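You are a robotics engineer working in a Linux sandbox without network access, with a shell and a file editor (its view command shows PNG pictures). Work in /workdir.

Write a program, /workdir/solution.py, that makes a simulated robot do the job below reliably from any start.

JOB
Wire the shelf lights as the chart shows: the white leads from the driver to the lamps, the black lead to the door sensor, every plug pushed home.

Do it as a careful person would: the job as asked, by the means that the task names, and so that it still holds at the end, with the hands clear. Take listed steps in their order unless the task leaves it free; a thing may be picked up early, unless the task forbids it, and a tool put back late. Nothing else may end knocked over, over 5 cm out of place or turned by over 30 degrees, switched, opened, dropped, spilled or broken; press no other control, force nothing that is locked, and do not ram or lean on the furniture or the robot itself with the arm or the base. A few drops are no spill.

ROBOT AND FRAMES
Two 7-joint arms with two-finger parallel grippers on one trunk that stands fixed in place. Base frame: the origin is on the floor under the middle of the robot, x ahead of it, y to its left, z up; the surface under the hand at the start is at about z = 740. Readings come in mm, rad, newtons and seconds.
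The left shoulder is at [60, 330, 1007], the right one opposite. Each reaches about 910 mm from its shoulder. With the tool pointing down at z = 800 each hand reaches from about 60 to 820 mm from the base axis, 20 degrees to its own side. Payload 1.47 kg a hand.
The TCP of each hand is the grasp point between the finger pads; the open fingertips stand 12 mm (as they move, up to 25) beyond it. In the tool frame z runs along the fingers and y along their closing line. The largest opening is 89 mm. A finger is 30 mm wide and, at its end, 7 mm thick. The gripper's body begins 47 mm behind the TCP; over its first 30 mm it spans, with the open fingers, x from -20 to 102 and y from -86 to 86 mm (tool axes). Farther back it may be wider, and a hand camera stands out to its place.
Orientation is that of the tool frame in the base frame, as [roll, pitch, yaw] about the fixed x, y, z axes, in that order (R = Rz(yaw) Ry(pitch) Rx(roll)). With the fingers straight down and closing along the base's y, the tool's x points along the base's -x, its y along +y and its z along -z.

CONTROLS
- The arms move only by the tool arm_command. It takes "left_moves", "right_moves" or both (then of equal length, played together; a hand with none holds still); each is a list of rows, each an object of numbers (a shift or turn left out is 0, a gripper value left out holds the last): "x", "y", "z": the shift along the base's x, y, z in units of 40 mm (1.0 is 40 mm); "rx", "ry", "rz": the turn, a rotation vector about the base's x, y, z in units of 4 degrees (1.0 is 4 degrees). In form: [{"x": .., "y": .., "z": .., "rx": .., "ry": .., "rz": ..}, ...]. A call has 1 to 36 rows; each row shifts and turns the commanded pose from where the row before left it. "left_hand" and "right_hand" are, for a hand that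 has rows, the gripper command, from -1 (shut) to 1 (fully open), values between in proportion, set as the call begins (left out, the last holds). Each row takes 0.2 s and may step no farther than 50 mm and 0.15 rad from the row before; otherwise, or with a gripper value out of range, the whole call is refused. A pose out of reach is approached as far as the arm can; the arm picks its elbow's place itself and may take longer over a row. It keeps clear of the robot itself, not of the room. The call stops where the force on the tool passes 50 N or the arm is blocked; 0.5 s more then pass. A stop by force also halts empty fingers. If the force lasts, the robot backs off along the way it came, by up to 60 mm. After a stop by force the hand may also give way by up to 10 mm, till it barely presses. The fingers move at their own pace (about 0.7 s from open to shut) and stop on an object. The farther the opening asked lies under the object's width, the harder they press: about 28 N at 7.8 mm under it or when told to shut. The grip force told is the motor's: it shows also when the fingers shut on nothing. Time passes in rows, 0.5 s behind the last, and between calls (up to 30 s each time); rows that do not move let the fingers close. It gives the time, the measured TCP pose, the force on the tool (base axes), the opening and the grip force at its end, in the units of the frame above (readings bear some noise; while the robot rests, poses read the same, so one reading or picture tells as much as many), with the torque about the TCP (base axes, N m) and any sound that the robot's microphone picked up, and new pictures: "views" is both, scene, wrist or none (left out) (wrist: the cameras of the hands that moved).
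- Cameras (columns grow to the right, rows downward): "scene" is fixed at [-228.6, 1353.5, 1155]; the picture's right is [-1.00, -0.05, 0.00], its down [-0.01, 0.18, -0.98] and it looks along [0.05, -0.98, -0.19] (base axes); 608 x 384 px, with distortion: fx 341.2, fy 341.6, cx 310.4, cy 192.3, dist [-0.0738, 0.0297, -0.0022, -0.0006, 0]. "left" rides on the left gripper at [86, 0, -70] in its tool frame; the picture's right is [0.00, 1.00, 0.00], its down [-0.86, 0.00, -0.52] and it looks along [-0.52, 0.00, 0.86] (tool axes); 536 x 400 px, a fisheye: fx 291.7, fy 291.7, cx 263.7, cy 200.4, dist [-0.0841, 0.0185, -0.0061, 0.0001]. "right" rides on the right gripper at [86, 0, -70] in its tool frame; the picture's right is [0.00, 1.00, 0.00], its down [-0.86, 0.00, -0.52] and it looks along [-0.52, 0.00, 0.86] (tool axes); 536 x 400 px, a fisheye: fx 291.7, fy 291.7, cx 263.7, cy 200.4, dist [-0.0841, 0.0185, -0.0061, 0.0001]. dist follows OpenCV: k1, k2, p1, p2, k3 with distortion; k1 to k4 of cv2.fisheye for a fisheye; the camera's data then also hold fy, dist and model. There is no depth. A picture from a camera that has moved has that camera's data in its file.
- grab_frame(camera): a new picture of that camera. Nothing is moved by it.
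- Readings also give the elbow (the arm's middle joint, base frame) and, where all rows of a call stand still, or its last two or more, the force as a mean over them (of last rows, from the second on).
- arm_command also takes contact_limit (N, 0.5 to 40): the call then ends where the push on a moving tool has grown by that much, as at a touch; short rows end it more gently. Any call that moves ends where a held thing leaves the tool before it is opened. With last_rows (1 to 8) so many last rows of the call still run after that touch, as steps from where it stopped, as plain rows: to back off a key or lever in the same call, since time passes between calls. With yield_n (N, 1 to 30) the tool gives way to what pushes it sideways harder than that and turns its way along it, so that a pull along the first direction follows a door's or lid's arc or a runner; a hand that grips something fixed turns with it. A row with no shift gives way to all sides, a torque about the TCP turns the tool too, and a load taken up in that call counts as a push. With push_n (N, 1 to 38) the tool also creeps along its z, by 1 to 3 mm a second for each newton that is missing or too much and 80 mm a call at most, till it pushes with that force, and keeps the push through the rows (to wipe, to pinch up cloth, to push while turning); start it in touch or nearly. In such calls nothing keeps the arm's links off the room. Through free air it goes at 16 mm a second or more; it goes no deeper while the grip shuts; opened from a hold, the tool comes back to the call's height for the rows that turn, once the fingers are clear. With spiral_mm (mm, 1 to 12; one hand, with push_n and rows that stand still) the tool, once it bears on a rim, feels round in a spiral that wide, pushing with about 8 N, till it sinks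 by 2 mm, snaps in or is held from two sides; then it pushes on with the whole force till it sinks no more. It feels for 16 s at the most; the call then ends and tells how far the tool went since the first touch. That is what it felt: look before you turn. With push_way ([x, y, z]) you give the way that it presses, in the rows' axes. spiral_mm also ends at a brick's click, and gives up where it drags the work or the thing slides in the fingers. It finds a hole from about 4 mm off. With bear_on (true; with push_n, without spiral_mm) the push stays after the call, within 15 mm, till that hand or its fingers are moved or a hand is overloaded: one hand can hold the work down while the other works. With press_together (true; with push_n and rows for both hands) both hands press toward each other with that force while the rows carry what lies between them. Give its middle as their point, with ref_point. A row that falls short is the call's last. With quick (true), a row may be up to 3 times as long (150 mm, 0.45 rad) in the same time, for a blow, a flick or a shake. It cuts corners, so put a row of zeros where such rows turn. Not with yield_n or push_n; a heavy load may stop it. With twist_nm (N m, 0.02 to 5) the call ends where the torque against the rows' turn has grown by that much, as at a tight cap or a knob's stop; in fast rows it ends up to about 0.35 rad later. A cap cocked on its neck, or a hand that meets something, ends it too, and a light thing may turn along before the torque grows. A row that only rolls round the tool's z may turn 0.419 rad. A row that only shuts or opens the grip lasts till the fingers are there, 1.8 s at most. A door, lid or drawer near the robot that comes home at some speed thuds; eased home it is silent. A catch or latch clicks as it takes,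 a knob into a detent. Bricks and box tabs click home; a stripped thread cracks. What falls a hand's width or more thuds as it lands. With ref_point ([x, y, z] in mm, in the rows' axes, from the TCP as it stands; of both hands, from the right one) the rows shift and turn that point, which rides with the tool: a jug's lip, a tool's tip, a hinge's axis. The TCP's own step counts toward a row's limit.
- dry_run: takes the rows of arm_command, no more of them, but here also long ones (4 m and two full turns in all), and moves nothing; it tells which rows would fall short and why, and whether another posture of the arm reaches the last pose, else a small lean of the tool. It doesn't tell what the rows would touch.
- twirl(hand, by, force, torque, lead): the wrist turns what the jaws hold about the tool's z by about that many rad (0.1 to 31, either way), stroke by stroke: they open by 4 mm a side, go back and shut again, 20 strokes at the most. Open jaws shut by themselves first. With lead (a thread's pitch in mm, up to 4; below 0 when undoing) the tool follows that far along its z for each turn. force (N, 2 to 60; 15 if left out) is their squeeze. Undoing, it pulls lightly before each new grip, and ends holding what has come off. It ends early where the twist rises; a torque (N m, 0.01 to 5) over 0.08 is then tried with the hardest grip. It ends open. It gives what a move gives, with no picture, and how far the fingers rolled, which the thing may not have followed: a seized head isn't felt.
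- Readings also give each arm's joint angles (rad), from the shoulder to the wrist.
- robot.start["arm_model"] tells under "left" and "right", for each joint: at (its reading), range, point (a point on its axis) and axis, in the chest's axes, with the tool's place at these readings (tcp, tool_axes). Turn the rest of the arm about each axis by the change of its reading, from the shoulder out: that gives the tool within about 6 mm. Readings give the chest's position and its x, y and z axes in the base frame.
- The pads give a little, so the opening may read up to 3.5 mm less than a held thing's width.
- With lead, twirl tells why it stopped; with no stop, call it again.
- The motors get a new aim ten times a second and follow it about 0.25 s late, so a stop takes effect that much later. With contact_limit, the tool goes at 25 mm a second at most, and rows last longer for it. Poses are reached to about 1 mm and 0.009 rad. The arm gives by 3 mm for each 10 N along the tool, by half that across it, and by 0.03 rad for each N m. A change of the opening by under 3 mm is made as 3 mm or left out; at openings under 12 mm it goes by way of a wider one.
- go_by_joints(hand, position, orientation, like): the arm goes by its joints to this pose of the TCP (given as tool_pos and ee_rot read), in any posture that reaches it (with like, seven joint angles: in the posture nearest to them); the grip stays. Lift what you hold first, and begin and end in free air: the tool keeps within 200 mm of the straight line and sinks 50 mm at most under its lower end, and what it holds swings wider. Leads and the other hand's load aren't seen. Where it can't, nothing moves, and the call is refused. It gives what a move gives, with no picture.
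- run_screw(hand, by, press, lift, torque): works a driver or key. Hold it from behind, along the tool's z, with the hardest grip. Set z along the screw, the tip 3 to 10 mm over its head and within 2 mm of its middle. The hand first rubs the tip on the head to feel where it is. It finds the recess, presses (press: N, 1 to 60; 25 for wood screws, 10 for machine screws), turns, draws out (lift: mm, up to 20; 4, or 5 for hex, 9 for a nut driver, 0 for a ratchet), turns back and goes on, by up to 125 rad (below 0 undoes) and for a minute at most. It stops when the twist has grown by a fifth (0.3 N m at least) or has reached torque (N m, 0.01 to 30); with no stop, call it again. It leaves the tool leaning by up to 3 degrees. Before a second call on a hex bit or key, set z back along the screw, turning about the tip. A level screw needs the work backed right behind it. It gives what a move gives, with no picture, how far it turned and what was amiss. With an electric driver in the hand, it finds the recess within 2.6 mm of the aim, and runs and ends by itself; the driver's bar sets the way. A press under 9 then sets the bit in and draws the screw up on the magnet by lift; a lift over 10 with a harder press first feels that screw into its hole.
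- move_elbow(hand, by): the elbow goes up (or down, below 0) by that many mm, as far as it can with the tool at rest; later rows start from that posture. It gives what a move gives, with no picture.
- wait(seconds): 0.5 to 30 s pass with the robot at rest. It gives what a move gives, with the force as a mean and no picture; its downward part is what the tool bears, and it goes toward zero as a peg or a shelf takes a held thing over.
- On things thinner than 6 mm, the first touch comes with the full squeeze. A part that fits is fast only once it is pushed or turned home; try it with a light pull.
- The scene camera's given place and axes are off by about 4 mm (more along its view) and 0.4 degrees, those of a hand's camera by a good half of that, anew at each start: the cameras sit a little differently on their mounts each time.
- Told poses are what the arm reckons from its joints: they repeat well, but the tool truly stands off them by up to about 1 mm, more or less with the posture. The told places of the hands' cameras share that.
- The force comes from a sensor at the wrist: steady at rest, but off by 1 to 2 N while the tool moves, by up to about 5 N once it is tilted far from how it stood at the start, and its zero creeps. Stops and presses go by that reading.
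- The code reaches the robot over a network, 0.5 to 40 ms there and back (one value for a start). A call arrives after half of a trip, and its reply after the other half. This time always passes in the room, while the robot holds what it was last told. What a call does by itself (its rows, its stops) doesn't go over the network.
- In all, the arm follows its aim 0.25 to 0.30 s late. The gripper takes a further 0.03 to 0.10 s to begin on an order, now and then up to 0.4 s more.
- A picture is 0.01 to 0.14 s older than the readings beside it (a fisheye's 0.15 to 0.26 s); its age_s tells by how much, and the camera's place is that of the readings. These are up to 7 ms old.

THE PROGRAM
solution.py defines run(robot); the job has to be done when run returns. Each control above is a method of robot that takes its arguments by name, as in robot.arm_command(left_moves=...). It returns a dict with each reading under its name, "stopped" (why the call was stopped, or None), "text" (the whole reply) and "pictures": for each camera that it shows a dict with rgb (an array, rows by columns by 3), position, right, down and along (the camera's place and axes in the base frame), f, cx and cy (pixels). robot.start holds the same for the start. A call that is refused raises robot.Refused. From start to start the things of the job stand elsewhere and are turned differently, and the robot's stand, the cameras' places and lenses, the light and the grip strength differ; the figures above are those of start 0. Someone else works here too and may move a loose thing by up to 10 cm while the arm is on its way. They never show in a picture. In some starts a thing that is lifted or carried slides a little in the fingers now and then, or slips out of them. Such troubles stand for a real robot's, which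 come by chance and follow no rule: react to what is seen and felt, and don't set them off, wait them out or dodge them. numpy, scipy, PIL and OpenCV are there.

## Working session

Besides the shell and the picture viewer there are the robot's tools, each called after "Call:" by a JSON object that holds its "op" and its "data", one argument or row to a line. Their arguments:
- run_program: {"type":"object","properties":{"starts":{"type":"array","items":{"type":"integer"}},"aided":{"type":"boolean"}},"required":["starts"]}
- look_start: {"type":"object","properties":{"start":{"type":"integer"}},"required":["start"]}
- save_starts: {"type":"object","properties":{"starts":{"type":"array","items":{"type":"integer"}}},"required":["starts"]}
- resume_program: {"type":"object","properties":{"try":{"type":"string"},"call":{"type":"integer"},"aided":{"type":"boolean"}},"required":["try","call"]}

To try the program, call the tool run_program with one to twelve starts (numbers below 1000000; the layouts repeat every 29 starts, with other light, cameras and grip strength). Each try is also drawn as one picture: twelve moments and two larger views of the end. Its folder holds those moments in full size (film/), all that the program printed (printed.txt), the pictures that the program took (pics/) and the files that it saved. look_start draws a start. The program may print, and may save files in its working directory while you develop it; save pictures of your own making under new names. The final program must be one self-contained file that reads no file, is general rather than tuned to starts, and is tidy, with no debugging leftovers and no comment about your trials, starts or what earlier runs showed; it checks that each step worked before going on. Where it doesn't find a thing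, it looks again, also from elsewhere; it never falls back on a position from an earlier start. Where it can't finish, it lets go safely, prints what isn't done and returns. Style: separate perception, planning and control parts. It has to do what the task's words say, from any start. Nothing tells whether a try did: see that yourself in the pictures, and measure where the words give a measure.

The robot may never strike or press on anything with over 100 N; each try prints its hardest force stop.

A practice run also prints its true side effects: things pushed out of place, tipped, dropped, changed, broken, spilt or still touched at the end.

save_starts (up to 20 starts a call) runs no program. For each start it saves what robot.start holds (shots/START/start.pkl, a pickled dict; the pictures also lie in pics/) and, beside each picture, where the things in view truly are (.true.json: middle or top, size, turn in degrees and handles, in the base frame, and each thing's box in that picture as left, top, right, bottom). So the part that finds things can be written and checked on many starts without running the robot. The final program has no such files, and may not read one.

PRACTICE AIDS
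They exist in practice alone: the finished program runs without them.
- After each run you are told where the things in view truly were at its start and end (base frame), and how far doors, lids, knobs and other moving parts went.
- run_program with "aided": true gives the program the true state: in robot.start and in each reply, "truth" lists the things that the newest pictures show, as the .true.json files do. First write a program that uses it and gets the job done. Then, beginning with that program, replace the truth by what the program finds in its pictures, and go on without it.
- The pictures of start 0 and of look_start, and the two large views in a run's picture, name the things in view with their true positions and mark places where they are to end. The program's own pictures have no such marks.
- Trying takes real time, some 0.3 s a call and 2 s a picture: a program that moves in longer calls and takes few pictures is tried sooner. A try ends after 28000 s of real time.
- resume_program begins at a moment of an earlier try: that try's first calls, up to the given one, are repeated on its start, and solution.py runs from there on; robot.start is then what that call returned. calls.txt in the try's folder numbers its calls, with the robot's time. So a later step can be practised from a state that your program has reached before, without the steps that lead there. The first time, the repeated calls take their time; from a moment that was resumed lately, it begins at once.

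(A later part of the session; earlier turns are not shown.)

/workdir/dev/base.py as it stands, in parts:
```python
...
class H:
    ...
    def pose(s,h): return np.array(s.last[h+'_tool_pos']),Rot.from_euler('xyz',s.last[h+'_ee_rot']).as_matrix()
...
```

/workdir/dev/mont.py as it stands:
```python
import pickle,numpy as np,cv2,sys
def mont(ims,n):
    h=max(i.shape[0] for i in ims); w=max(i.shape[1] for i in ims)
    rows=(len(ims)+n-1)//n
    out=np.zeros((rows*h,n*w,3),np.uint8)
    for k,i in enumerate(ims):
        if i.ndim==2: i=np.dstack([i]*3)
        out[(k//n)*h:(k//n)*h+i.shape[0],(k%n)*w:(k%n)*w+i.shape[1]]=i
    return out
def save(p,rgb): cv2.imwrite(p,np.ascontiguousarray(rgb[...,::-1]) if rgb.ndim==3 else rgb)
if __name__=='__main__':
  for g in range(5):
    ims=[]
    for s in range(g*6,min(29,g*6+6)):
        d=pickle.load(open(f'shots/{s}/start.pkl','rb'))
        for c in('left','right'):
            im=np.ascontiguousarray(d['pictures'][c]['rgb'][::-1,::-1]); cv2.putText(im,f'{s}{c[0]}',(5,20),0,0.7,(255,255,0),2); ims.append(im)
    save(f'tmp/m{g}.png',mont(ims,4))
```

View /workdir/tmp/v.png

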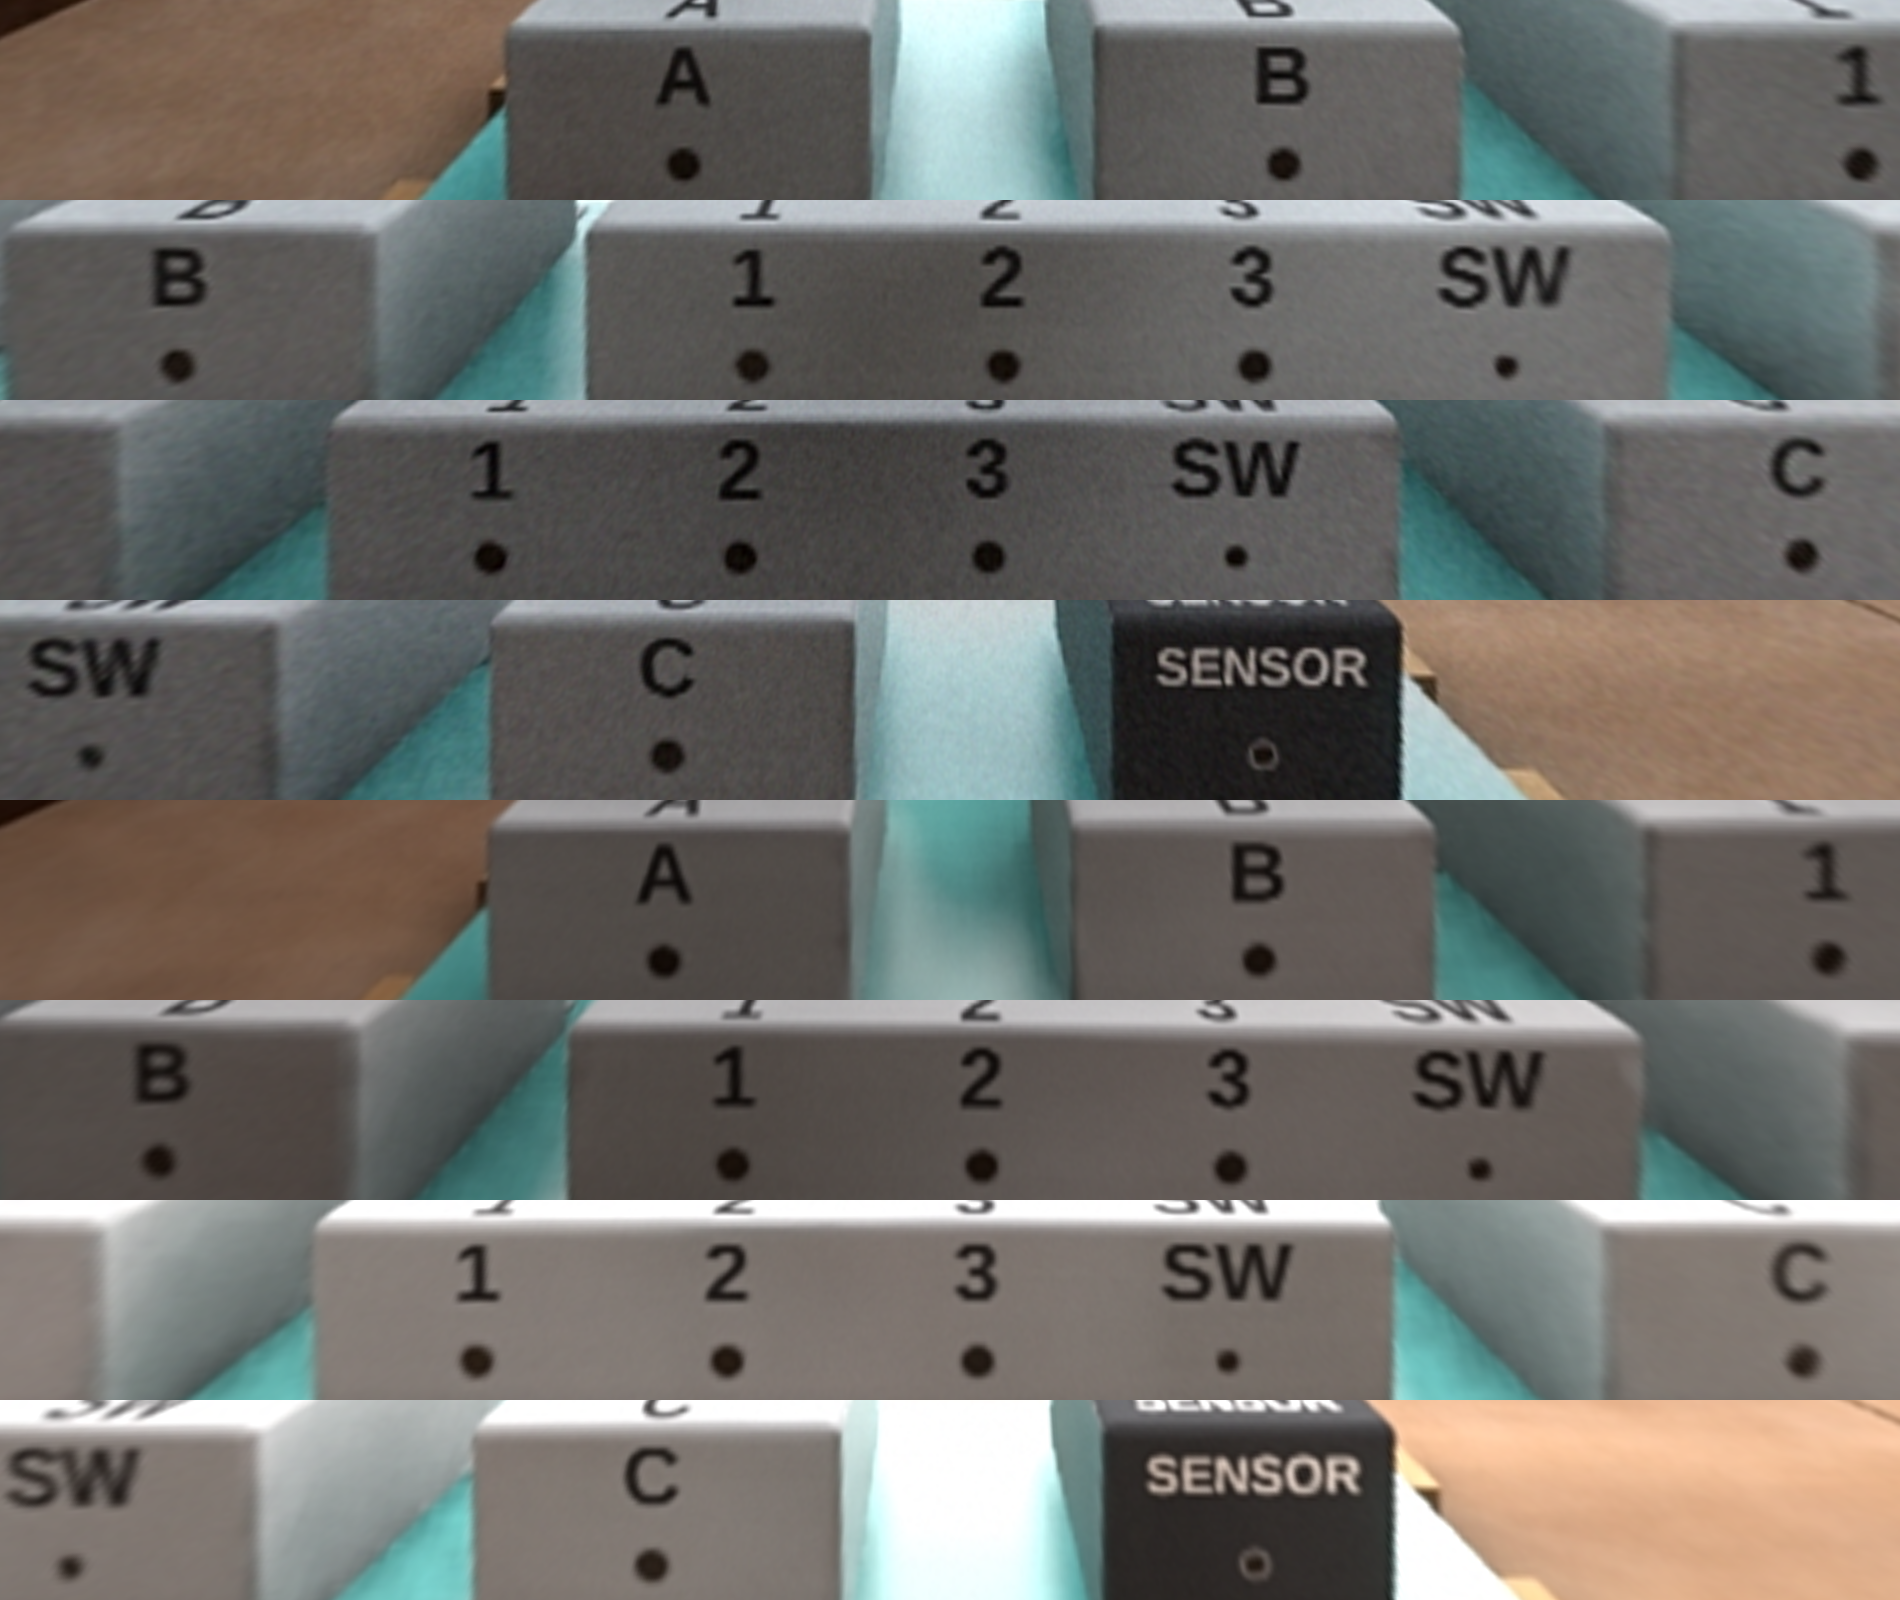

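```bash
mkdir -p /workdir/src; cd /workdir/src; cat > p0_head.py <<'E'
"""Wire the shelf lights as the chart shows.

Perception   cameras, the mounting strip and its sockets, the chart, the leads.
Planning     which plug goes where next, with which hand, and where fingers fit.
Control      arm moves, picking a plug up, pushing it home, checking it.

Lengths are in mm and positions in the base frame; a heading is an angle about
the vertical (rad), and a plug's heading is the way its pin points.
"""
import itertools
from dataclasses import dataclass, field

import cv2
import numpy as np
from scipy import ndimage
from scipy.optimize import linear_sum_assignment, minimize
from scipy.spatial.transform import Rotation

SIDES = ("left", "right")
UP = np.array([0.0, 0.0, 1.0])

# The robot.
TABLE_Z = 740.0
SHOULDER = {"left": np.array([60.0, 330.0]), "right": np.array([60.0, -330.0])}
REACH = 690.0                # level distance from the shoulder, fingers down
FULL_OPENING = 89.0
FINGER_WIDTH = 30.0
FINGER_THICKNESS = 8.2       # with its pad
FINGERTIP_OPEN = 12.0        # beyond the TCP
FINGERTIP_SHUT = 25.0
CAMERA_PLACE = np.array([86.0, 0.0, -70.0])
CAMERA_AXES = np.array([[0.0, 1.0, 0.0], [-0.8563, 0.0, -0.5165], [-0.5165, 0.0, 0.8563]])

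# The parts.
PLUG_RADIUS = 6.5
BODY_LENGTH = 26.0
RELIEF_LENGTH = 12.0
PIN_LENGTH = {"white": 10.0, "black": 14.0}
CORD_RADIUS = 2.0
SOCKET_RISE = 43.5           # over the table
UNIT_RISE = 68.0             # top of the driver and the lamps
LABEL_RISE = 17.7            # middle of a label over its socket
PORTS = ("1", "2", "3", "SW")
LOADS = ("A", "B", "C", "SENSOR")


class Trouble(Exception):
    """A step did not work out."""


def direction(heading):
    return np.array([np.cos(heading), np.sin(heading), 0.0])


def wrap(angle):
    return (angle + np.pi) % (2 * np.pi) - np.pi


E
cat > p1_cam.py <<'E'
# =============================================================================
# Perception: cameras
# =============================================================================

class View:
    """A picture of a hand's fisheye camera, with the camera's pose."""

    def __init__(self, picture, mount_shift=(0.0, 0.0, 0.0)):
        self.rgb = picture["rgb"]
        u, _, vt = np.linalg.svd(np.array([picture[k] for k in ("right", "down", "along")]))
        self.axes = u @ vt
        self.tool_axes = self.axes.T @ CAMERA_AXES
        self.position = picture["position"] + self.tool_axes @ mount_shift
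        self.tcp = picture["position"] - self.tool_axes @ CAMERA_PLACE
        self.focal = np.array([picture["f"], picture.get("fy", picture["f"])])
        self.centre = np.array([picture["cx"], picture["cy"]])
        self.lens = np.append(np.asarray(picture["dist"])[3::-1], 1.0)

    def project(self, points):
        q = (np.asarray(points) - self.position) @ self.axes.T
        radius = np.hypot(q[..., 0], q[..., 1]) + 1e-9
        angle = np.arctan2(radius, q[..., 2])
        scale = angle * np.polyval(self.lens, angle ** 2) / radius
        return q[..., :2] * scale[..., None] * self.focal + self.centre

    def sample(self, image, points):
        """Values of a one-channel image where the points show."""
        uv = self.project(points)
        return ndimage.map_coordinates(image, [uv[..., 1], uv[..., 0]], order=1, mode="nearest")

    def warp(self, points):
        """The picture drawn on a grid of points, and where the lens covers that grid."""
        uv = self.project(points).astype(np.float32)
        rows, columns = self.rgb.shape[:2]
        inside = ((uv > 1).all(-1) & (uv < [columns - 2, rows - 2]).all(-1)
                  & (np.linalg.norm((uv - self.centre) / self.focal, axis=-1) < 0.93))
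        drawn = cv2.remap(self.rgb, uv[..., 0], uv[..., 1], cv2.INTER_CUBIC,
                          borderMode=cv2.BORDER_REPLICATE)
        return drawn.astype(np.float32), inside

    def at_height(self, point, z):
        """Where the line of sight through a point passes a height."""
        ray = point - self.position
        return self.position + ray * (z - self.position[2]) / ray[2]


def grid(origin, row_step, column_step, rows, columns):
    return (np.asarray(origin, float) + np.arange(rows)[:, None, None] * np.asarray(row_step)
            + np.arange(columns)[None, :, None] * np.asarray(column_step))


def blur(image, sigma):
    return cv2.GaussianBlur(image, (0, 0), sigma)


def find_mount_shift(pictures, opening):
    """How far a camera sits from its told place (tool axes), from its open fingers' outline."""
    grey = blur(np.max([p["rgb"].mean(2) for p in pictures], 0), 0.7)
    view = View(pictures[0])
    flank = opening / 2 + FINGER_THICKNESS
    outline = [(flank - y, FINGERTIP_OPEN, 0.0, 0.5) for y in np.linspace(1.5, 5, 8)]
    outline += [(flank, FINGERTIP_OPEN - z, 0.4, 0.0) for z in np.linspace(2, 11, 12)]
    edge = np.array([(FINGER_WIDTH / 2, s * y, z) for y, z, _, _ in outline for s in (-1, 1)])
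    outward = np.array([(0.0, s * y, z) for _, _, y, z in outline for s in (-1, 1)])
    shift = np.zeros(3)
    for span, step in ((10.0, 0.5), (1.0, 0.1)):
        steps = np.arange(-span, span + step / 2, step)
        shifts = shift + np.stack(np.meshgrid(steps, steps, steps), -1).reshape(-1, 3)
        inner, outer = (view.sample(grey, view.tcp + (points - shifts[:, None]) @ view.tool_axes.T)
                        for points in (edge - outward, edge + outward))
        shift = shifts[((outer - inner) / np.sqrt(inner + outer + 30)).mean(1).argmax()]
    return shift


E
cat > p2_board.py <<'E'
# =============================================================================
# Perception: lettering, the strip with its sockets, the chart
# =============================================================================

def letter_shape(ink):
    """Ink cropped to its bounds and brought to one size, and its width over its height."""
    rows, columns = np.nonzero(ink > 0.5)
    ink = ink[rows.min():rows.max() + 1, columns.min():columns.max() + 1].astype(np.float32)
    shape = blur(cv2.resize(ink, (32, 24), interpolation=cv2.INTER_AREA), 1.3)
    shape -= shape.mean()
    return shape / (np.linalg.norm(shape) + 1e-9), ink.shape[1] / ink.shape[0]


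def likeness(ink, word):
    """How well the ink (0 to 1 per pixel) reads as this word; 1 at best."""
    if (ink > 0.5).sum() < 10:
        return 0.0
    page = np.zeros((120, 80 * len(word) + 40), np.uint8)
    cv2.putText(page, word, (20, 90), cv2.FONT_HERSHEY_SIMPLEX, 3.0, 1, 13)
    if word == "1":
        cv2.line(page, (35, 90), (70, 90), 1, 13)
    (seen, seen_aspect), (drawn, drawn_aspect) = letter_shape(ink), letter_shape(page)
    return float((seen * drawn).sum() - 0.5 * abs(np.log(seen_aspect / drawn_aspect)))


def ink_of(patch):
    """What stands out from a plain patch, dark or light, scaled from 0 to 1."""
    contrast = np.abs(patch - np.median(patch))
    return np.clip(contrast / (np.percentile(contrast, 97) + 1e-6), 0, 1)


@dataclass
class Board:
    """The strip that carries the driver, the lamps and the sensor."""
    middle: np.ndarray          # on the table, under the middle of the sockets' face
    heading: float              # the way the plugs go in
    sockets: dict = field(default_factory=dict)

    @property
    def inward(self):
        return direction(self.heading)

    @property
    def leftward(self):
        return direction(self.heading + np.pi / 2)

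    def point(self, before, left, rise=0.0):
        return self.middle - before * self.inward + left * self.leftward + rise * UP

    def before(self, point):
        return (self.middle - point) @ self.inward

    def left_of(self, point):
        return (point - self.middle) @ self.leftward


def find_strip(views):
    """The teal strip, roughly, by its front edge; None if it does not show."""
    points = grid((300, -800, TABLE_Z), (2, 0, 0), (0, 2, 0), 230, 800)
    teal = np.zeros(points.shape[:2], bool)
    for view in views:
        rgb, inside = view.warp(points)
        red, green, blue = np.moveaxis(blur(rgb, 1), -1, 0)
        teal |= inside & (np.minimum(green, blue) - red > 0.15 * green + 5)
    teal = ndimage.binary_opening(teal, np.ones((3, 7)))
    x, y, _ = points[teal.argmax(0), np.arange(teal.shape[1])][teal.any(0)].T
    if len(x) < 250:
        return None

    def off_line(slope):
        return np.abs(x - slope * y - np.median(x - slope * y))

    slope = max(np.arange(-0.4, 0.4, 0.005), key=lambda s: (off_line(s) < 4).sum())
    on_edge, near_edge = off_line(slope) < 4, off_line(slope) < 25
    if on_edge.sum() < 150:
        return None
    slope, offset = np.polyfit(y[on_edge], x[on_edge], 1)
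    middle = (y[near_edge].min() + y[near_edge].max()) / 2
    return Board(np.array([offset + slope * middle, middle, TABLE_Z]), -np.arctan(slope))


def socket_sightings(view, board):
    """The sockets in a view from the front: (position, likeness of its label to each name)."""
    step = 0.25
    corner = board.point(0, board.left_of(view.position) + 215, SOCKET_RISE + 36)
    points = grid(corner, -step * UP, -step * board.leftward, 224, 1720)
    grey = view.warp(points)[0].mean(2)
    radius = np.hypot(*np.mgrid[-24:25, -24:25]) * step
    looks = (radius > 3.1, radius > 2.1, (radius > 2.0) & (radius < 3.0))
    match = np.max([cv2.matchTemplate(grey, blur(look.astype(np.float32), 2), cv2.TM_CCOEFF_NORMED)
                    for look in looks], 0)
    match = np.pad(match, 24)
    match[:104], match[:, :100], match[:, -100:] = 0, 0, 0
    sightings = []
    for row, column in np.argwhere((match > 0.6) & (match == ndimage.maximum_filter(match, 81))):
        middle = row - int(LABEL_RISE / step)
        label = ink_of(grey[middle - 28:middle + 29, column - 90:column + 91]
                       - grey[middle + 30:middle + 42, column - 90:column + 91].mean(0))
        position = view.at_height(points[row, column], TABLE_Z + SOCKET_RISE)
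        sightings.append((position, {name: likeness(label, name) for name in PORTS + LOADS}))
    return sightings


def find_sockets(views, strip):
    """The board with all its named sockets, or None if one of them does not show."""
    seen = {name: [] for name in PORTS + LOADS}
    for view in views:
        for position, reading in socket_sightings(view, strip):
            name = max(reading, key=reading.get)
            if reading[name] > 0.3:
                aside = (position - view.position) @ strip.leftward
                seen[name].append((position, 1 / (1 + (aside / 80) ** 2) ** 2))
    if not all(seen.values()):
        return None
    places = {}
    for name, sightings in seen.items():
        best = max(sightings, key=lambda s: s[1])[0]
        positions, weights = zip(*(s for s in sightings if np.linalg.norm(s[0] - best) < 8))
        places[name] = np.average(positions, 0, weights)
    x, y, _ = np.array(list(places.values())).T
    slope, offset = np.polyfit(y, x, 1)
    if np.abs(x - slope * y - offset).max() > 5 or np.diff(np.sort(y)).min() < 30:
        return None
    middle = (y.min() + y.max()) / 2
    board = Board(np.array([offset + slope * middle, middle, TABLE_Z]), -np.arctan(slope))
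    board.sockets = {name: board.point(0, board.left_of(p), SOCKET_RISE) for name, p in places.items()}
    return board


def chart_boxes(view, board):
    """The ink in each grey box of the leaning chart, with the box's (left, top, width, height)."""
    slope_up = board.inward * np.cos(0.95) + UP * np.sin(0.95)
    corner = board.point(-245, board.left_of(view.position) + 480, 133) + 170 * slope_up
    rgb, inside = view.warp(grid(corner, -0.5 * slope_up, -0.5 * board.leftward, 760, 1920))
    grey = blur(rgb.mean(2), 1)
    paper = cv2.morphologyEx(blur(grey, 3), cv2.MORPH_CLOSE, np.ones((111, 111), np.uint8))
    shaded = ((grey < 0.88 * paper) & inside).astype(np.uint8)
    shaded = cv2.morphologyEx(shaded, cv2.MORPH_OPEN, np.ones((35, 35), np.uint8))
    count, labels, stats, _ = cv2.connectedComponentsWithStats(shaded)
    boxes = []
    for k in range(1, count):
        left, top, width, height, area = stats[k]
        if not (45 < height < 115 and 80 < width < 330 and area > 0.7 * width * height):
            continue
        window = np.s_[top:top + height, left:left + width]
        within = ndimage.distance_transform_edt(np.pad(labels[window] == k, 1))[1:-1, 1:-1] > 8
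        dark, fill = np.percentile(grey[window][within], [2, 75])
        if dark < 0.75 * fill:
            ink = np.clip((fill - grey[window]) / (fill - dark), 0, 1) * within
            boxes.append((ink, stats[k, :4]))
    return boxes


def last_letter(ink):
    rows, columns = np.nonzero(ink > 0.5)
    height = np.ptp(rows[columns > columns.max() - 20])
    return ink[:, max(0, columns.max() - int(1.05 * height)):]


def read_chart(view, board):
    """{driver port: load} as the chart in this view shows it; None if it can't be read."""
    boxes = sorted(chart_boxes(view, board), key=lambda box: box[1][1])
    ports = [ink for ink, (_, _, width, height) in boxes if width < 2.1 * height]
    loads = [last_letter(ink) for ink, (_, _, width, height) in boxes if width >= 2.1 * height]
    if len(ports) != len(PORTS) or len(loads) != len(LOADS):
        return None
    columns = []
    for inks, names, words in ((ports, PORTS, PORTS), (loads, LOADS, [n[-1] for n in LOADS])):
        scores = np.array([[likeness(ink, word) for word in words] for ink in inks])
        rows, chosen = linear_sum_assignment(-scores)
        if (scores[rows, chosen] < np.maximum(0.3, scores.max(1) - 0.1)).any():
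            return None
        columns.append([names[k] for k in chosen])
    return dict(zip(*columns))


E
cd ..; cat > dev/t10.py <<'E'
import sys,pickle,glob,time; sys.path.insert(0,'dev')
from mont import *
exec(''.join(open(f).read() for f in sorted(glob.glob('src/p[012]*.py'))))
for R in sorted(glob.glob('runs/008*')):
    log=pickle.load(open(R+'/log.pkl','rb'))
    st=pickle.load(open('shots/%s/start.pkl'%R.split('start')[1],'rb'))
    t=time.time()
    strip=find_strip([View(st['pictures'][h]) for h in SIDES]); print(R,strip)
    sh={h:find_mount_shift([r['pictures'][h] for _,r in log[:3]],log[0][1][h+'_grip_width']) for h in SIDES}
    V=[View(r['pictures'][h],sh[h]) for _,r in log[1:3] for h in SIDES]
    for v in V:
        for p,rd in socket_sightings(v,strip): print('   ',p.round(1),[(k,round(s,2)) for k,s in sorted(rd.items(),key=lambda a:-a[1])[:3]])
    b=find_sockets(V,strip); print(b.middle,b.heading,{k:v.round(1).tolist() for k,v in b.sockets.items()})
    for h in SIDES:
        v=View(log[0][1]['pictures'][h],sh[h]); print(read_chart(v,b))
        for ink,bx in chart_boxes(v,b): print('    ',bx,[round(likeness(ink,w),2) for w in PORTS],[round(likeness(last_letter(ink),w),2) for w in 'ABCR'])
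    print(time.time()-t)
E
python3 dev/t10.py | head -120
```

```text
runs/008_start12 Board(middle=array([ 500.2079298, -146.       ,  740.       ]), heading=np.float64(-0.0016667003724619755), sockets={})
    [514.1 278.3 783.5] [('SW', -0.28), ('SENSOR', -0.34), ('C', -0.38)]
    [514.  207.8 783.5] [('A', 0.0), ('SW', -0.01), ('3', -0.17)]
    [497.4 -73.6 783.5] [('1', 0.88), ('2', 0.51), ('A', 0.21)]
    [497.3  40.5 783.5] [('B', 0.83), ('C', 0.4), ('3', 0.18)]
    [497.2 158.9 783.5] [('A', 0.86), ('1', -0.04), ('3', -0.05)]
    [ 499.6 -337.   783.5] [('C', 0.9), ('B', 0.33), ('2', 0.11)]
    [ 499.2 -223.2  783.5] [('SW', 0.64), ('SENSOR', -0.2), ('A', -0.47)]
    [ 499.1 -123.7  783.5] [('2', 0.86), ('3', 0.28), ('1', 0.27)]
    [ 499.  -173.5  783.5] [('3', 0.66), ('2', 0.55), ('B', 0.47)]
    [498.9 -73.9 783.5] [('1', 0.89), ('2', 0.46), ('3', 0.2)]
    [ 498.2 -301.5  783.5] [('SENSOR', -0.06), ('SW', -0.26), ('1', -0.58)]
    [497.1 -75.2 783.5] [('1', 0.87), ('2', 0.5), ('3', 0.23)]
    [ 497.  -124.8  783.5] [('2', 0.9), ('1', 0.35), ('3', 0.28)]
    [ 497.  -174.3  783.5] [('3', 0.63), ('2', 0.52), ('B', 0.37)]
    [ 496.9 -223.5  783.5] [('SW', 0.7), ('SENSOR', -0.21), ('B', -0.47)]
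    [497.   37.8 783.5] [('B', 0.8), ('C', 0.42), ('3', 0.22)]
    [ 499.7 -458.2  783.5] [('SENSOR', 0.81), ('SW', -0.4), ('B', -0.92)]
    [ 499.6 -338.3  783.5] [('C', 0.89), ('B', 0.42), ('2', 0.12)]
    [ 499.2 -223.1  783.5] [('SW', 0.68), ('SENSOR', -0.18), ('B', -0.47)]
[ 498.28708551 -149.63385856  740.        ] 0.004774917600904302 {'1': [497.9, -74.9, 783.5], '2': [498.2, -124.4, 783.5], '3': [498.4, -173.8, 783.5], 'SW': [498.6, -223.3, 783.5], 'A': [496.8, 158.9, 783.5], 'B': [497.4, 40.2, 783.5], 'C': [499.2, -338.2, 783.5], 'SENSOR': [499.8, -458.2, 783.5]}
None
     [1409  200  194   86] [-0.57, -0.81, -1.04, -0.44] [-0.44, -0.0, -0.1, -0.07]
     [1405  310  188   82] [-0.75, -0.73, -1.04, -0.36] [-0.15, -0.51, -0.55, -0.68]
     [889 323 160  83] [0.18, 0.55, -0.0, -0.33] [-0.13, 0.06, -0.1, -0.1]
     [1401  410  224   83] [-0.82, -0.95, -1.24, -0.39] [-0.1, -0.21, -0.35, -0.22]
     [892 427 157  81] [-0.26, 0.22, 0.13, -0.11] [-0.0, 0.05, 0.04, 0.31]
     [1398  513  217   79] [-0.96, -1.03, -0.93, -0.51] [0.11, -0.53, -0.51, -0.3]
     [896 529 154  82] [-0.73, -0.54, -0.56, 0.63] [0.07, -0.16, -0.17, 0.08]
None
     [834 194 234  86] [-0.71, -0.91, -1.13, -0.58] [-0.39, 0.44, 0.86, 0.13]
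     [291 205 172  86] [0.86, 0.4, 0.07, -0.45] [0.21, -0.33, -0.1, -0.33]
     [839 304 195  82] [-0.89, -0.78, -1.02, -0.49] [-0.29, -0.52, -0.71, -0.68]
     [303 314 170  85] [0.14, 0.56, 0.01, -0.32] [-0.03, 0.0, -0.08, -0.16]
     [842 404 228  83] [-1.02, -1.03, -1.11, -0.54] [-0.22, 0.78, 0.3, 0.5]
     [398 420  83  70] [-0.14, -0.57, -0.83, -1.11] [-0.62, -0.68, -0.31, -0.61]
     [315 423  82  80] [-0.74, -0.61, -0.61, -0.12] [-0.88, -0.67, -0.18, -0.71]
     [846 506 223  79] [-0.85, -0.97, -0.91, -0.41] [0.2, -0.54, -0.51, -0.28]
     [328 524 162  82] [-0.76, -0.61, -0.62, 0.62] [0.19, -0.18, -0.23, 0.04]
3.704432725906372
runs/008_start19 Board(middle=array([548.6419352,  51.       , 740.       ]), heading=np.float64(0.005332270117517366), sockets={})
    [560.5 148.2 783.5] [('SENSOR', -0.14), ('SW', -0.41), ('3', -0.75)]
    [548.1 357.8 783.5] [('A', 0.87), ('1', -0.01), ('3', -0.06)]
    [548.5 239.4 783.5] [('B', 0.83), ('C', 0.42), ('3', 0.16)]
    [548.8 125.5 783.5] [('1', 0.88), ('2', 0.51), ('A', 0.22)]
    [532.9 459.2 783.5] [('SW', -0.05), ('SENSOR', -0.07), ('3', -0.5)]
    [548.3 123.6 783.5] [('1', 0.88), ('2', 0.5), ('3', 0.2)]
    [548.2  73.7 783.5] [('2', 0.86), ('3', 0.32), ('1', 0.2)]
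    [548.2  23.9 783.5] [('3', 0.71), ('2', 0.52), ('B', 0.45)]
    [548.2 -25.8 783.5] [('SW', 0.63), ('SENSOR', -0.13), ('B', -0.5)]
    [ 547.9 -139.8  783.5] [('C', 0.87), ('B', 0.32), ('2', 0.14)]
    [548.2 238.4 783.5] [('B', 0.81), ('C', 0.46), ('3', 0.22)]
    [547.4 123.9 783.5] [('1', 0.93), ('2', 0.48), ('A', 0.17)]
    [547.1  74.7 783.5] [('2', 0.89), ('1', 0.3), ('3', 0.25)]
    [546.8  26.  783.5] [('3', 0.66), ('2', 0.55), ('B', 0.43)]
    [546.3 -22.8 783.5] [('SW', 0.69), ('SENSOR', -0.24), ('B', -0.48)]
    [546.7 -26.9 783.5] [('SW', 0.74), ('SENSOR', -0.21), ('3', -0.41)]
    [ 547.  -141.   783.5] [('C', 0.84), ('B', 0.42), ('2', 0.14)]
    [ 547.4 -259.9  783.5] [('SENSOR', 0.65), ('SW', -0.43), ('B', -0.95)]
[547.71451114  48.9721805  740.        ] -0.0017425401377036563 {'1': [547.8, 123.9, 783.5], '2': [547.8, 74.4, 783.5], '3': [547.7, 24.6, 783.5], 'SW': [547.6, -25.2, 783.5], 'A': [548.3, 357.8, 783.5], 'B': [548.0, 239.3, 783.5], 'C': [547.4, -140.9, 783.5], 'SENSOR': [547.2, -259.9, 783.5]}
{'1': 'C', '2': 'A', '3': 'B', 'SW': 'SENSOR'}
     [721 207 158  86] [0.9, 0.46, 0.17, -0.43] [0.12, -0.3, -0.2, -0.26]
     [1257  220  260   94] [-0.84, -1.01, -1.26, -0.49] [-0.42, 0.38, 0.86, 0.06]
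     [722 316 156  85] [0.28, 0.87, 0.26, -0.33] [-0.13, 0.15, 0.11, 0.05]
     [1249  334  258   92] [-0.89, -1.13, -1.07, -0.48] [0.79, -0.42, -0.34, -0.06]
     [722 420 154  85] [0.08, 0.54, 0.67, -0.23] [-0.09, 0.47, 0.25, 0.14]
     [1241  444  253   91] [-0.96, -1.17, -1.19, -0.53] [-0.23, 0.78, 0.47, 0.36]
     [721 523 152  83] [-0.72, -0.57, -0.57, 0.59] [-0.18, -0.16, -0.13, -0.02]
     [1234  549  248   90] [-1.2, -1.36, -1.24, -0.51] [-0.02, 0.2, 0.04, 0.69]
None
     [139 208 156  88] [0.86, 0.38, 0.01, -0.49] [0.12, -0.32, -0.17, -0.32]
     [656 224 248  94] [-0.73, -0.94, -1.21, -0.47] [-0.43, 0.45, 0.87, 0.12]
     [  0 308  86 108] [-0.49, -0.5, -0.4, -0.05] [-0.01, -0.16, -0.33, -0.17]
     [149 317 153  87] [0.42, 0.8, 0.3, -0.33] [-0.05, 0.05, 0.04, -0.04]
     [657 336 245  95] [-0.9, -1.15, -1.05, -0.49] [0.84, -0.29, -0.19, 0.07]
     [158 423 150  84] [0.24, 0.51, 0.75, -0.23] [0.01, 0.29, 0.17, 0.0]
     [659 446 240  91] [-0.9, -1.14, -1.14, -0.5] [-0.21, 0.78, 0.43, 0.51]
     [166 526 148  84] [-0.76, -0.58, -0.54, 0.61] [0.27, -0.13, -0.1, 0.08]
     [658 554 238  91] [-1.16, -1.34, -1.23, -0.5] [0.01, 0.25, 0.04, 0.72]
3.67325496673584
runs/008_start28 Board(middle=array([ 597.58079777, -149.        ,  740.        ]), heading=np.float64(0.0005615678407077921), sockets={})
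    [596.1 -72.3 783.5] [('1', 0.85), ('2', 0.51), ('3', 0.27)]
    [595.6 159.  783.5] [('A', 0.84), ('3', -0.04), ('1', -0.04)]
    [595.7  41.  783.5] [('B', 0.8), ('C', 0.38), ('3', 0.15)]
    [597.5 -74.8 783.5] [('1', 0.9), ('2', 0.44), ('A', 0.17)]
    [ 597.6 -124.5  783.5] [('2', 0.91), ('1', 0.34), ('3', 0.27)]
    [ 597.6 -174.3  783.5] [('3', 0.71), ('2', 0.53), ('B', 0.42)]
    [ 597.6 -224.   783.5] [('SW', 0.69), ('SENSOR', -0.23), ('A', -0.46)]
    [ 597.7 -338.   783.5] [('C', 0.83), ('B', 0.19), ('2', 0.12)]
    [ 596.4 -174.3  783.5] [('3', 0.73), ('2', 0.45), ('B', 0.43)]
    [ 596.4 -223.9  783.5] [('SW', 0.63), ('SENSOR', -0.21), ('B', -0.47)]
    [596.   37.2 783.5] [('B', 0.75), ('C', 0.45), ('3', 0.2)]
    [596.1 -75.8 783.5] [('1', 0.9), ('2', 0.47), ('A', 0.19)]
    [ 596.1 -125.   783.5] [('2', 0.87), ('1', 0.28), ('3', 0.22)]
    [ 597.5 -458.1  783.5] [('SENSOR', 0.58), ('SW', -0.41), ('B', -0.97)]
    [ 597.1 -339.2  783.5] [('C', 0.88), ('B', 0.35), ('2', 0.13)]
    [ 596.8 -225.4  783.5] [('SW', 0.68), ('SENSOR', -0.23), ('A', -0.41)]
[ 596.70361192 -149.56719439  740.        ] 0.003304349325868995 {'1': [596.5, -75.4, 783.5], '2': [596.6, -124.8, 783.5], '3': [596.8, -174.3, 783.5], 'SW': [596.9, -224.1, 783.5], 'A': [595.7, 159.0, 783.5], 'B': [596.1, 40.7, 783.5], 'C': [597.3, -339.2, 783.5], 'SENSOR': [597.7, -458.1, 783.5]}
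None
     [706 212 158  85] [0.87, 0.47, 0.17, -0.41] [0.14, -0.28, -0.18, -0.27]
     [1237  222  254   91] [-0.75, -0.94, -1.2, -0.48] [-0.38, 0.37, 0.87, 0.06]
     [707 330 155  75] [0.2, 0.13, -0.02, -0.45] [0.07, -0.2, 0.34, -0.32]
     [1230  332  252   91] [-0.86, -1.05, -1.02, -0.49] [0.79, -0.44, -0.37, -0.13]
     [708 425 155  83] [0.1, 0.52, 0.66, -0.23] [-0.11, 0.48, 0.22, 0.14]
     [1226  442  245   86] [-0.85, -1.13, -1.27, -0.43] [-0.14, -0.11, -0.18, 0.26]
     [708 528 153  81] [-0.71, -0.59, -0.59, 0.65] [-0.03, -0.15, -0.11, 0.01]
     [1219  545  243   88] [-1.22, -1.37, -1.22, -0.48] [0.04, 0.2, 0.09, 0.69]
None
     [132 208 156  87] [-0.67, -0.45, -0.68, 0.04] [-0.83, -0.97, -0.92, -0.79]
     [647 218 245  91] [-0.69, -0.89, -1.21, -0.49] [-0.4, 0.41, 0.87, 0.12]
     [1669  296  101   80] [-0.67, -0.63, -0.55, -0.17] [0.01, -0.16, -0.15, -0.29]
     [139 317 155  85] [0.51, 0.81, 0.3, -0.33] [-0.03, -0.05, 0.03, -0.13]
     [650 329 242  90] [-0.84, -1.11, -1.07, -0.51] [0.83, -0.28, -0.21, 0.06]
     [148 421 154  84] [0.39, 0.49, 0.66, -0.2] [0.1, 0.11, 0.09, -0.11]
     [652 438 237  88] [-0.92, -1.12, -1.15, -0.57] [-0.21, 0.82, 0.39, 0.44]
     [157 523 156  83] [-0.36, -0.55, -0.74, -0.08] [-0.79, -0.94, -1.01, -0.8]
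     [652 543 237  86] [-1.11, -1.18, -1.1, -0.48] [0.01, 0.23, 0.08, 0.68]
3.4716172218322754
runs/008_start3 Board(middle=array([498.55994883,  54.        , 740.        ]), heading=np.float64(-0.0014999702574859783), sockets={})
    [511.5 106.  783.5] [('SENSOR', -0.18), ('1', -0.34), ('2', -0.47)]
```

```bash
cd /workdir; ls; ls dev src runs; cat src/p0_head.py src/p1_cam.py
```

```text
dev
pics
runs
shots
solution.py
src
start0
tmp
dev:
base.py
brief.py
cam.py
ex1.py
ex2.py
ex3.py
ex4.py
ex5.py
mont.py
showlog.py
stats.py
t1.py
t10.py
t2.py
t3.py
t4.py
t5.py
t6.py
t7.py
t8.py
t9.py

runs:
002_start1
004_start0
005_start0
006_start0
007_start0
008_start12
008_start19
008_start28
008_start3

src:
p0_head.py
p1_cam.py
p2_board.py
"""Wire the shelf lights as the chart shows.

Perception   cameras, the mounting strip and its sockets, the chart, the leads.
Planning     which plug goes where next, with which hand, and where fingers fit.
Control      arm moves, picking a plug up, pushing it home, checking it.

Lengths are in mm and positions in the base frame; a heading is an angle about
the vertical (rad), and a plug's heading is the way its pin points.
"""
import itertools
from dataclasses import dataclass, field

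import cv2
import numpy as np
from scipy import ndimage
from scipy.optimize import linear_sum_assignment, minimize
from scipy.spatial.transform import Rotation

SIDES = ("left", "right")
UP = np.array([0.0, 0.0, 1.0])

# The robot.
TABLE_Z = 740.0
SHOULDER = {"left": np.array([60.0, 330.0]), "right": np.array([60.0, -330.0])}
REACH = 690.0                # level distance from the shoulder, fingers down
FULL_OPENING = 89.0
FINGER_WIDTH = 30.0
FINGER_THICKNESS = 8.2       # with its pad
FINGERTIP_OPEN = 12.0        # beyond the TCP
FINGERTIP_SHUT = 25.0
CAMERA_PLACE = np.array([86.0, 0.0, -70.0])
CAMERA_AXES = np.array([[0.0, 1.0, 0.0], [-0.8563, 0.0, -0.5165], [-0.5165, 0.0, 0.8563]])

# The parts.
PLUG_RADIUS = 6.5
BODY_LENGTH = 26.0
RELIEF_LENGTH = 12.0
PIN_LENGTH = {"white": 10.0, "black": 14.0}
CORD_RADIUS = 2.0
SOCKET_RISE = 43.5           # over the table
UNIT_RISE = 68.0             # top of the driver and the lamps
LABEL_RISE = 17.7            # middle of a label over its socket
PORTS = ("1", "2", "3", "SW")
LOADS = ("A", "B", "C", "SENSOR")


class Trouble(Exception):
    """A step did not work out."""


def direction(heading):
    return np.array([np.cos(heading), np.sin(heading), 0.0])


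def wrap(angle):
    return (angle + np.pi) % (2 * np.pi) - np.pi


# =============================================================================
# Perception: cameras
# =============================================================================

class View:
    """A picture of a hand's fisheye camera, with the camera's pose."""

    def __init__(self, picture, mount_shift=(0.0, 0.0, 0.0)):
        self.rgb = picture["rgb"]
        u, _, vt = np.linalg.svd(np.array([picture[k] for k in ("right", "down", "along")]))
        self.axes = u @ vt
        self.tool_axes = self.axes.T @ CAMERA_AXES
        self.position = picture["position"] + self.tool_axes @ mount_shift
        self.tcp = picture["position"] - self.tool_axes @ CAMERA_PLACE
        self.focal = np.array([picture["f"], picture.get("fy", picture["f"])])
        self.centre = np.array([picture["cx"], picture["cy"]])
        self.lens = np.append(np.asarray(picture["dist"])[3::-1], 1.0)

    def project(self, points):
        q = (np.asarray(points) - self.position) @ self.axes.T
        radius = np.hypot(q[..., 0], q[..., 1]) + 1e-9
        angle = np.arctan2(radius, q[..., 2])
        scale = angle * np.polyval(self.lens, angle ** 2) / radius
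        return q[..., :2] * scale[..., None] * self.focal + self.centre

    def sample(self, image, points):
        """Values of a one-channel image where the points show."""
        uv = self.project(points)
        return ndimage.map_coordinates(image, [uv[..., 1], uv[..., 0]], order=1, mode="nearest")

    def warp(self, points):
        """The picture drawn on a grid of points, and where the lens covers that grid."""
        uv = self.project(points).astype(np.float32)
        rows, columns = self.rgb.shape[:2]
        inside = ((uv > 1).all(-1) & (uv < [columns - 2, rows - 2]).all(-1)
                  & (np.linalg.norm((uv - self.centre) / self.focal, axis=-1) < 0.93))
        drawn = cv2.remap(self.rgb, uv[..., 0], uv[..., 1], cv2.INTER_CUBIC,
                          borderMode=cv2.BORDER_REPLICATE)
        return drawn.astype(np.float32), inside

    def at_height(self, point, z):
        """Where the line of sight through a point passes a height."""
        ray = point - self.position
        return self.position + ray * (z - self.position[2]) / ray[2]


def grid(origin, row_step, column_step, rows, columns):
    return (np.asarray(origin, float) + np.arange(rows)[:, None, None] * np.asarray(row_step)
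            + np.arange(columns)[None, :, None] * np.asarray(column_step))


def blur(image, sigma):
    return cv2.GaussianBlur(image, (0, 0), sigma)


def find_mount_shift(pictures, opening):
    """How far a camera sits from its told place (tool axes), from its open fingers' outline."""
    grey = blur(np.max([p["rgb"].mean(2) for p in pictures], 0), 0.7)
    view = View(pictures[0])
    flank = opening / 2 + FINGER_THICKNESS
    outline = [(flank - y, FINGERTIP_OPEN, 0.0, 0.5) for y in np.linspace(1.5, 5, 8)]
    outline += [(flank, FINGERTIP_OPEN - z, 0.4, 0.0) for z in np.linspace(2, 11, 12)]
    edge = np.array([(FINGER_WIDTH / 2, s * y, z) for y, z, _, _ in outline for s in (-1, 1)])
    outward = np.array([(0.0, s * y, z) for _, _, y, z in outline for s in (-1, 1)])
    shift = np.zeros(3)
    for span, step in ((10.0, 0.5), (1.0, 0.1)):
        steps = np.arange(-span, span + step / 2, step)
        shifts = shift + np.stack(np.meshgrid(steps, steps, steps), -1).reshape(-1, 3)
        inner, outer = (view.sample(grey, view.tcp + (points - shifts[:, None]) @ view.tool_axes.T)
                        for points in (edge - outward, edge + outward))
        shift = shifts[((outer - inner) / np.sqrt(inner + outer + 30)).mean(1).argmax()]
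    return shift
```

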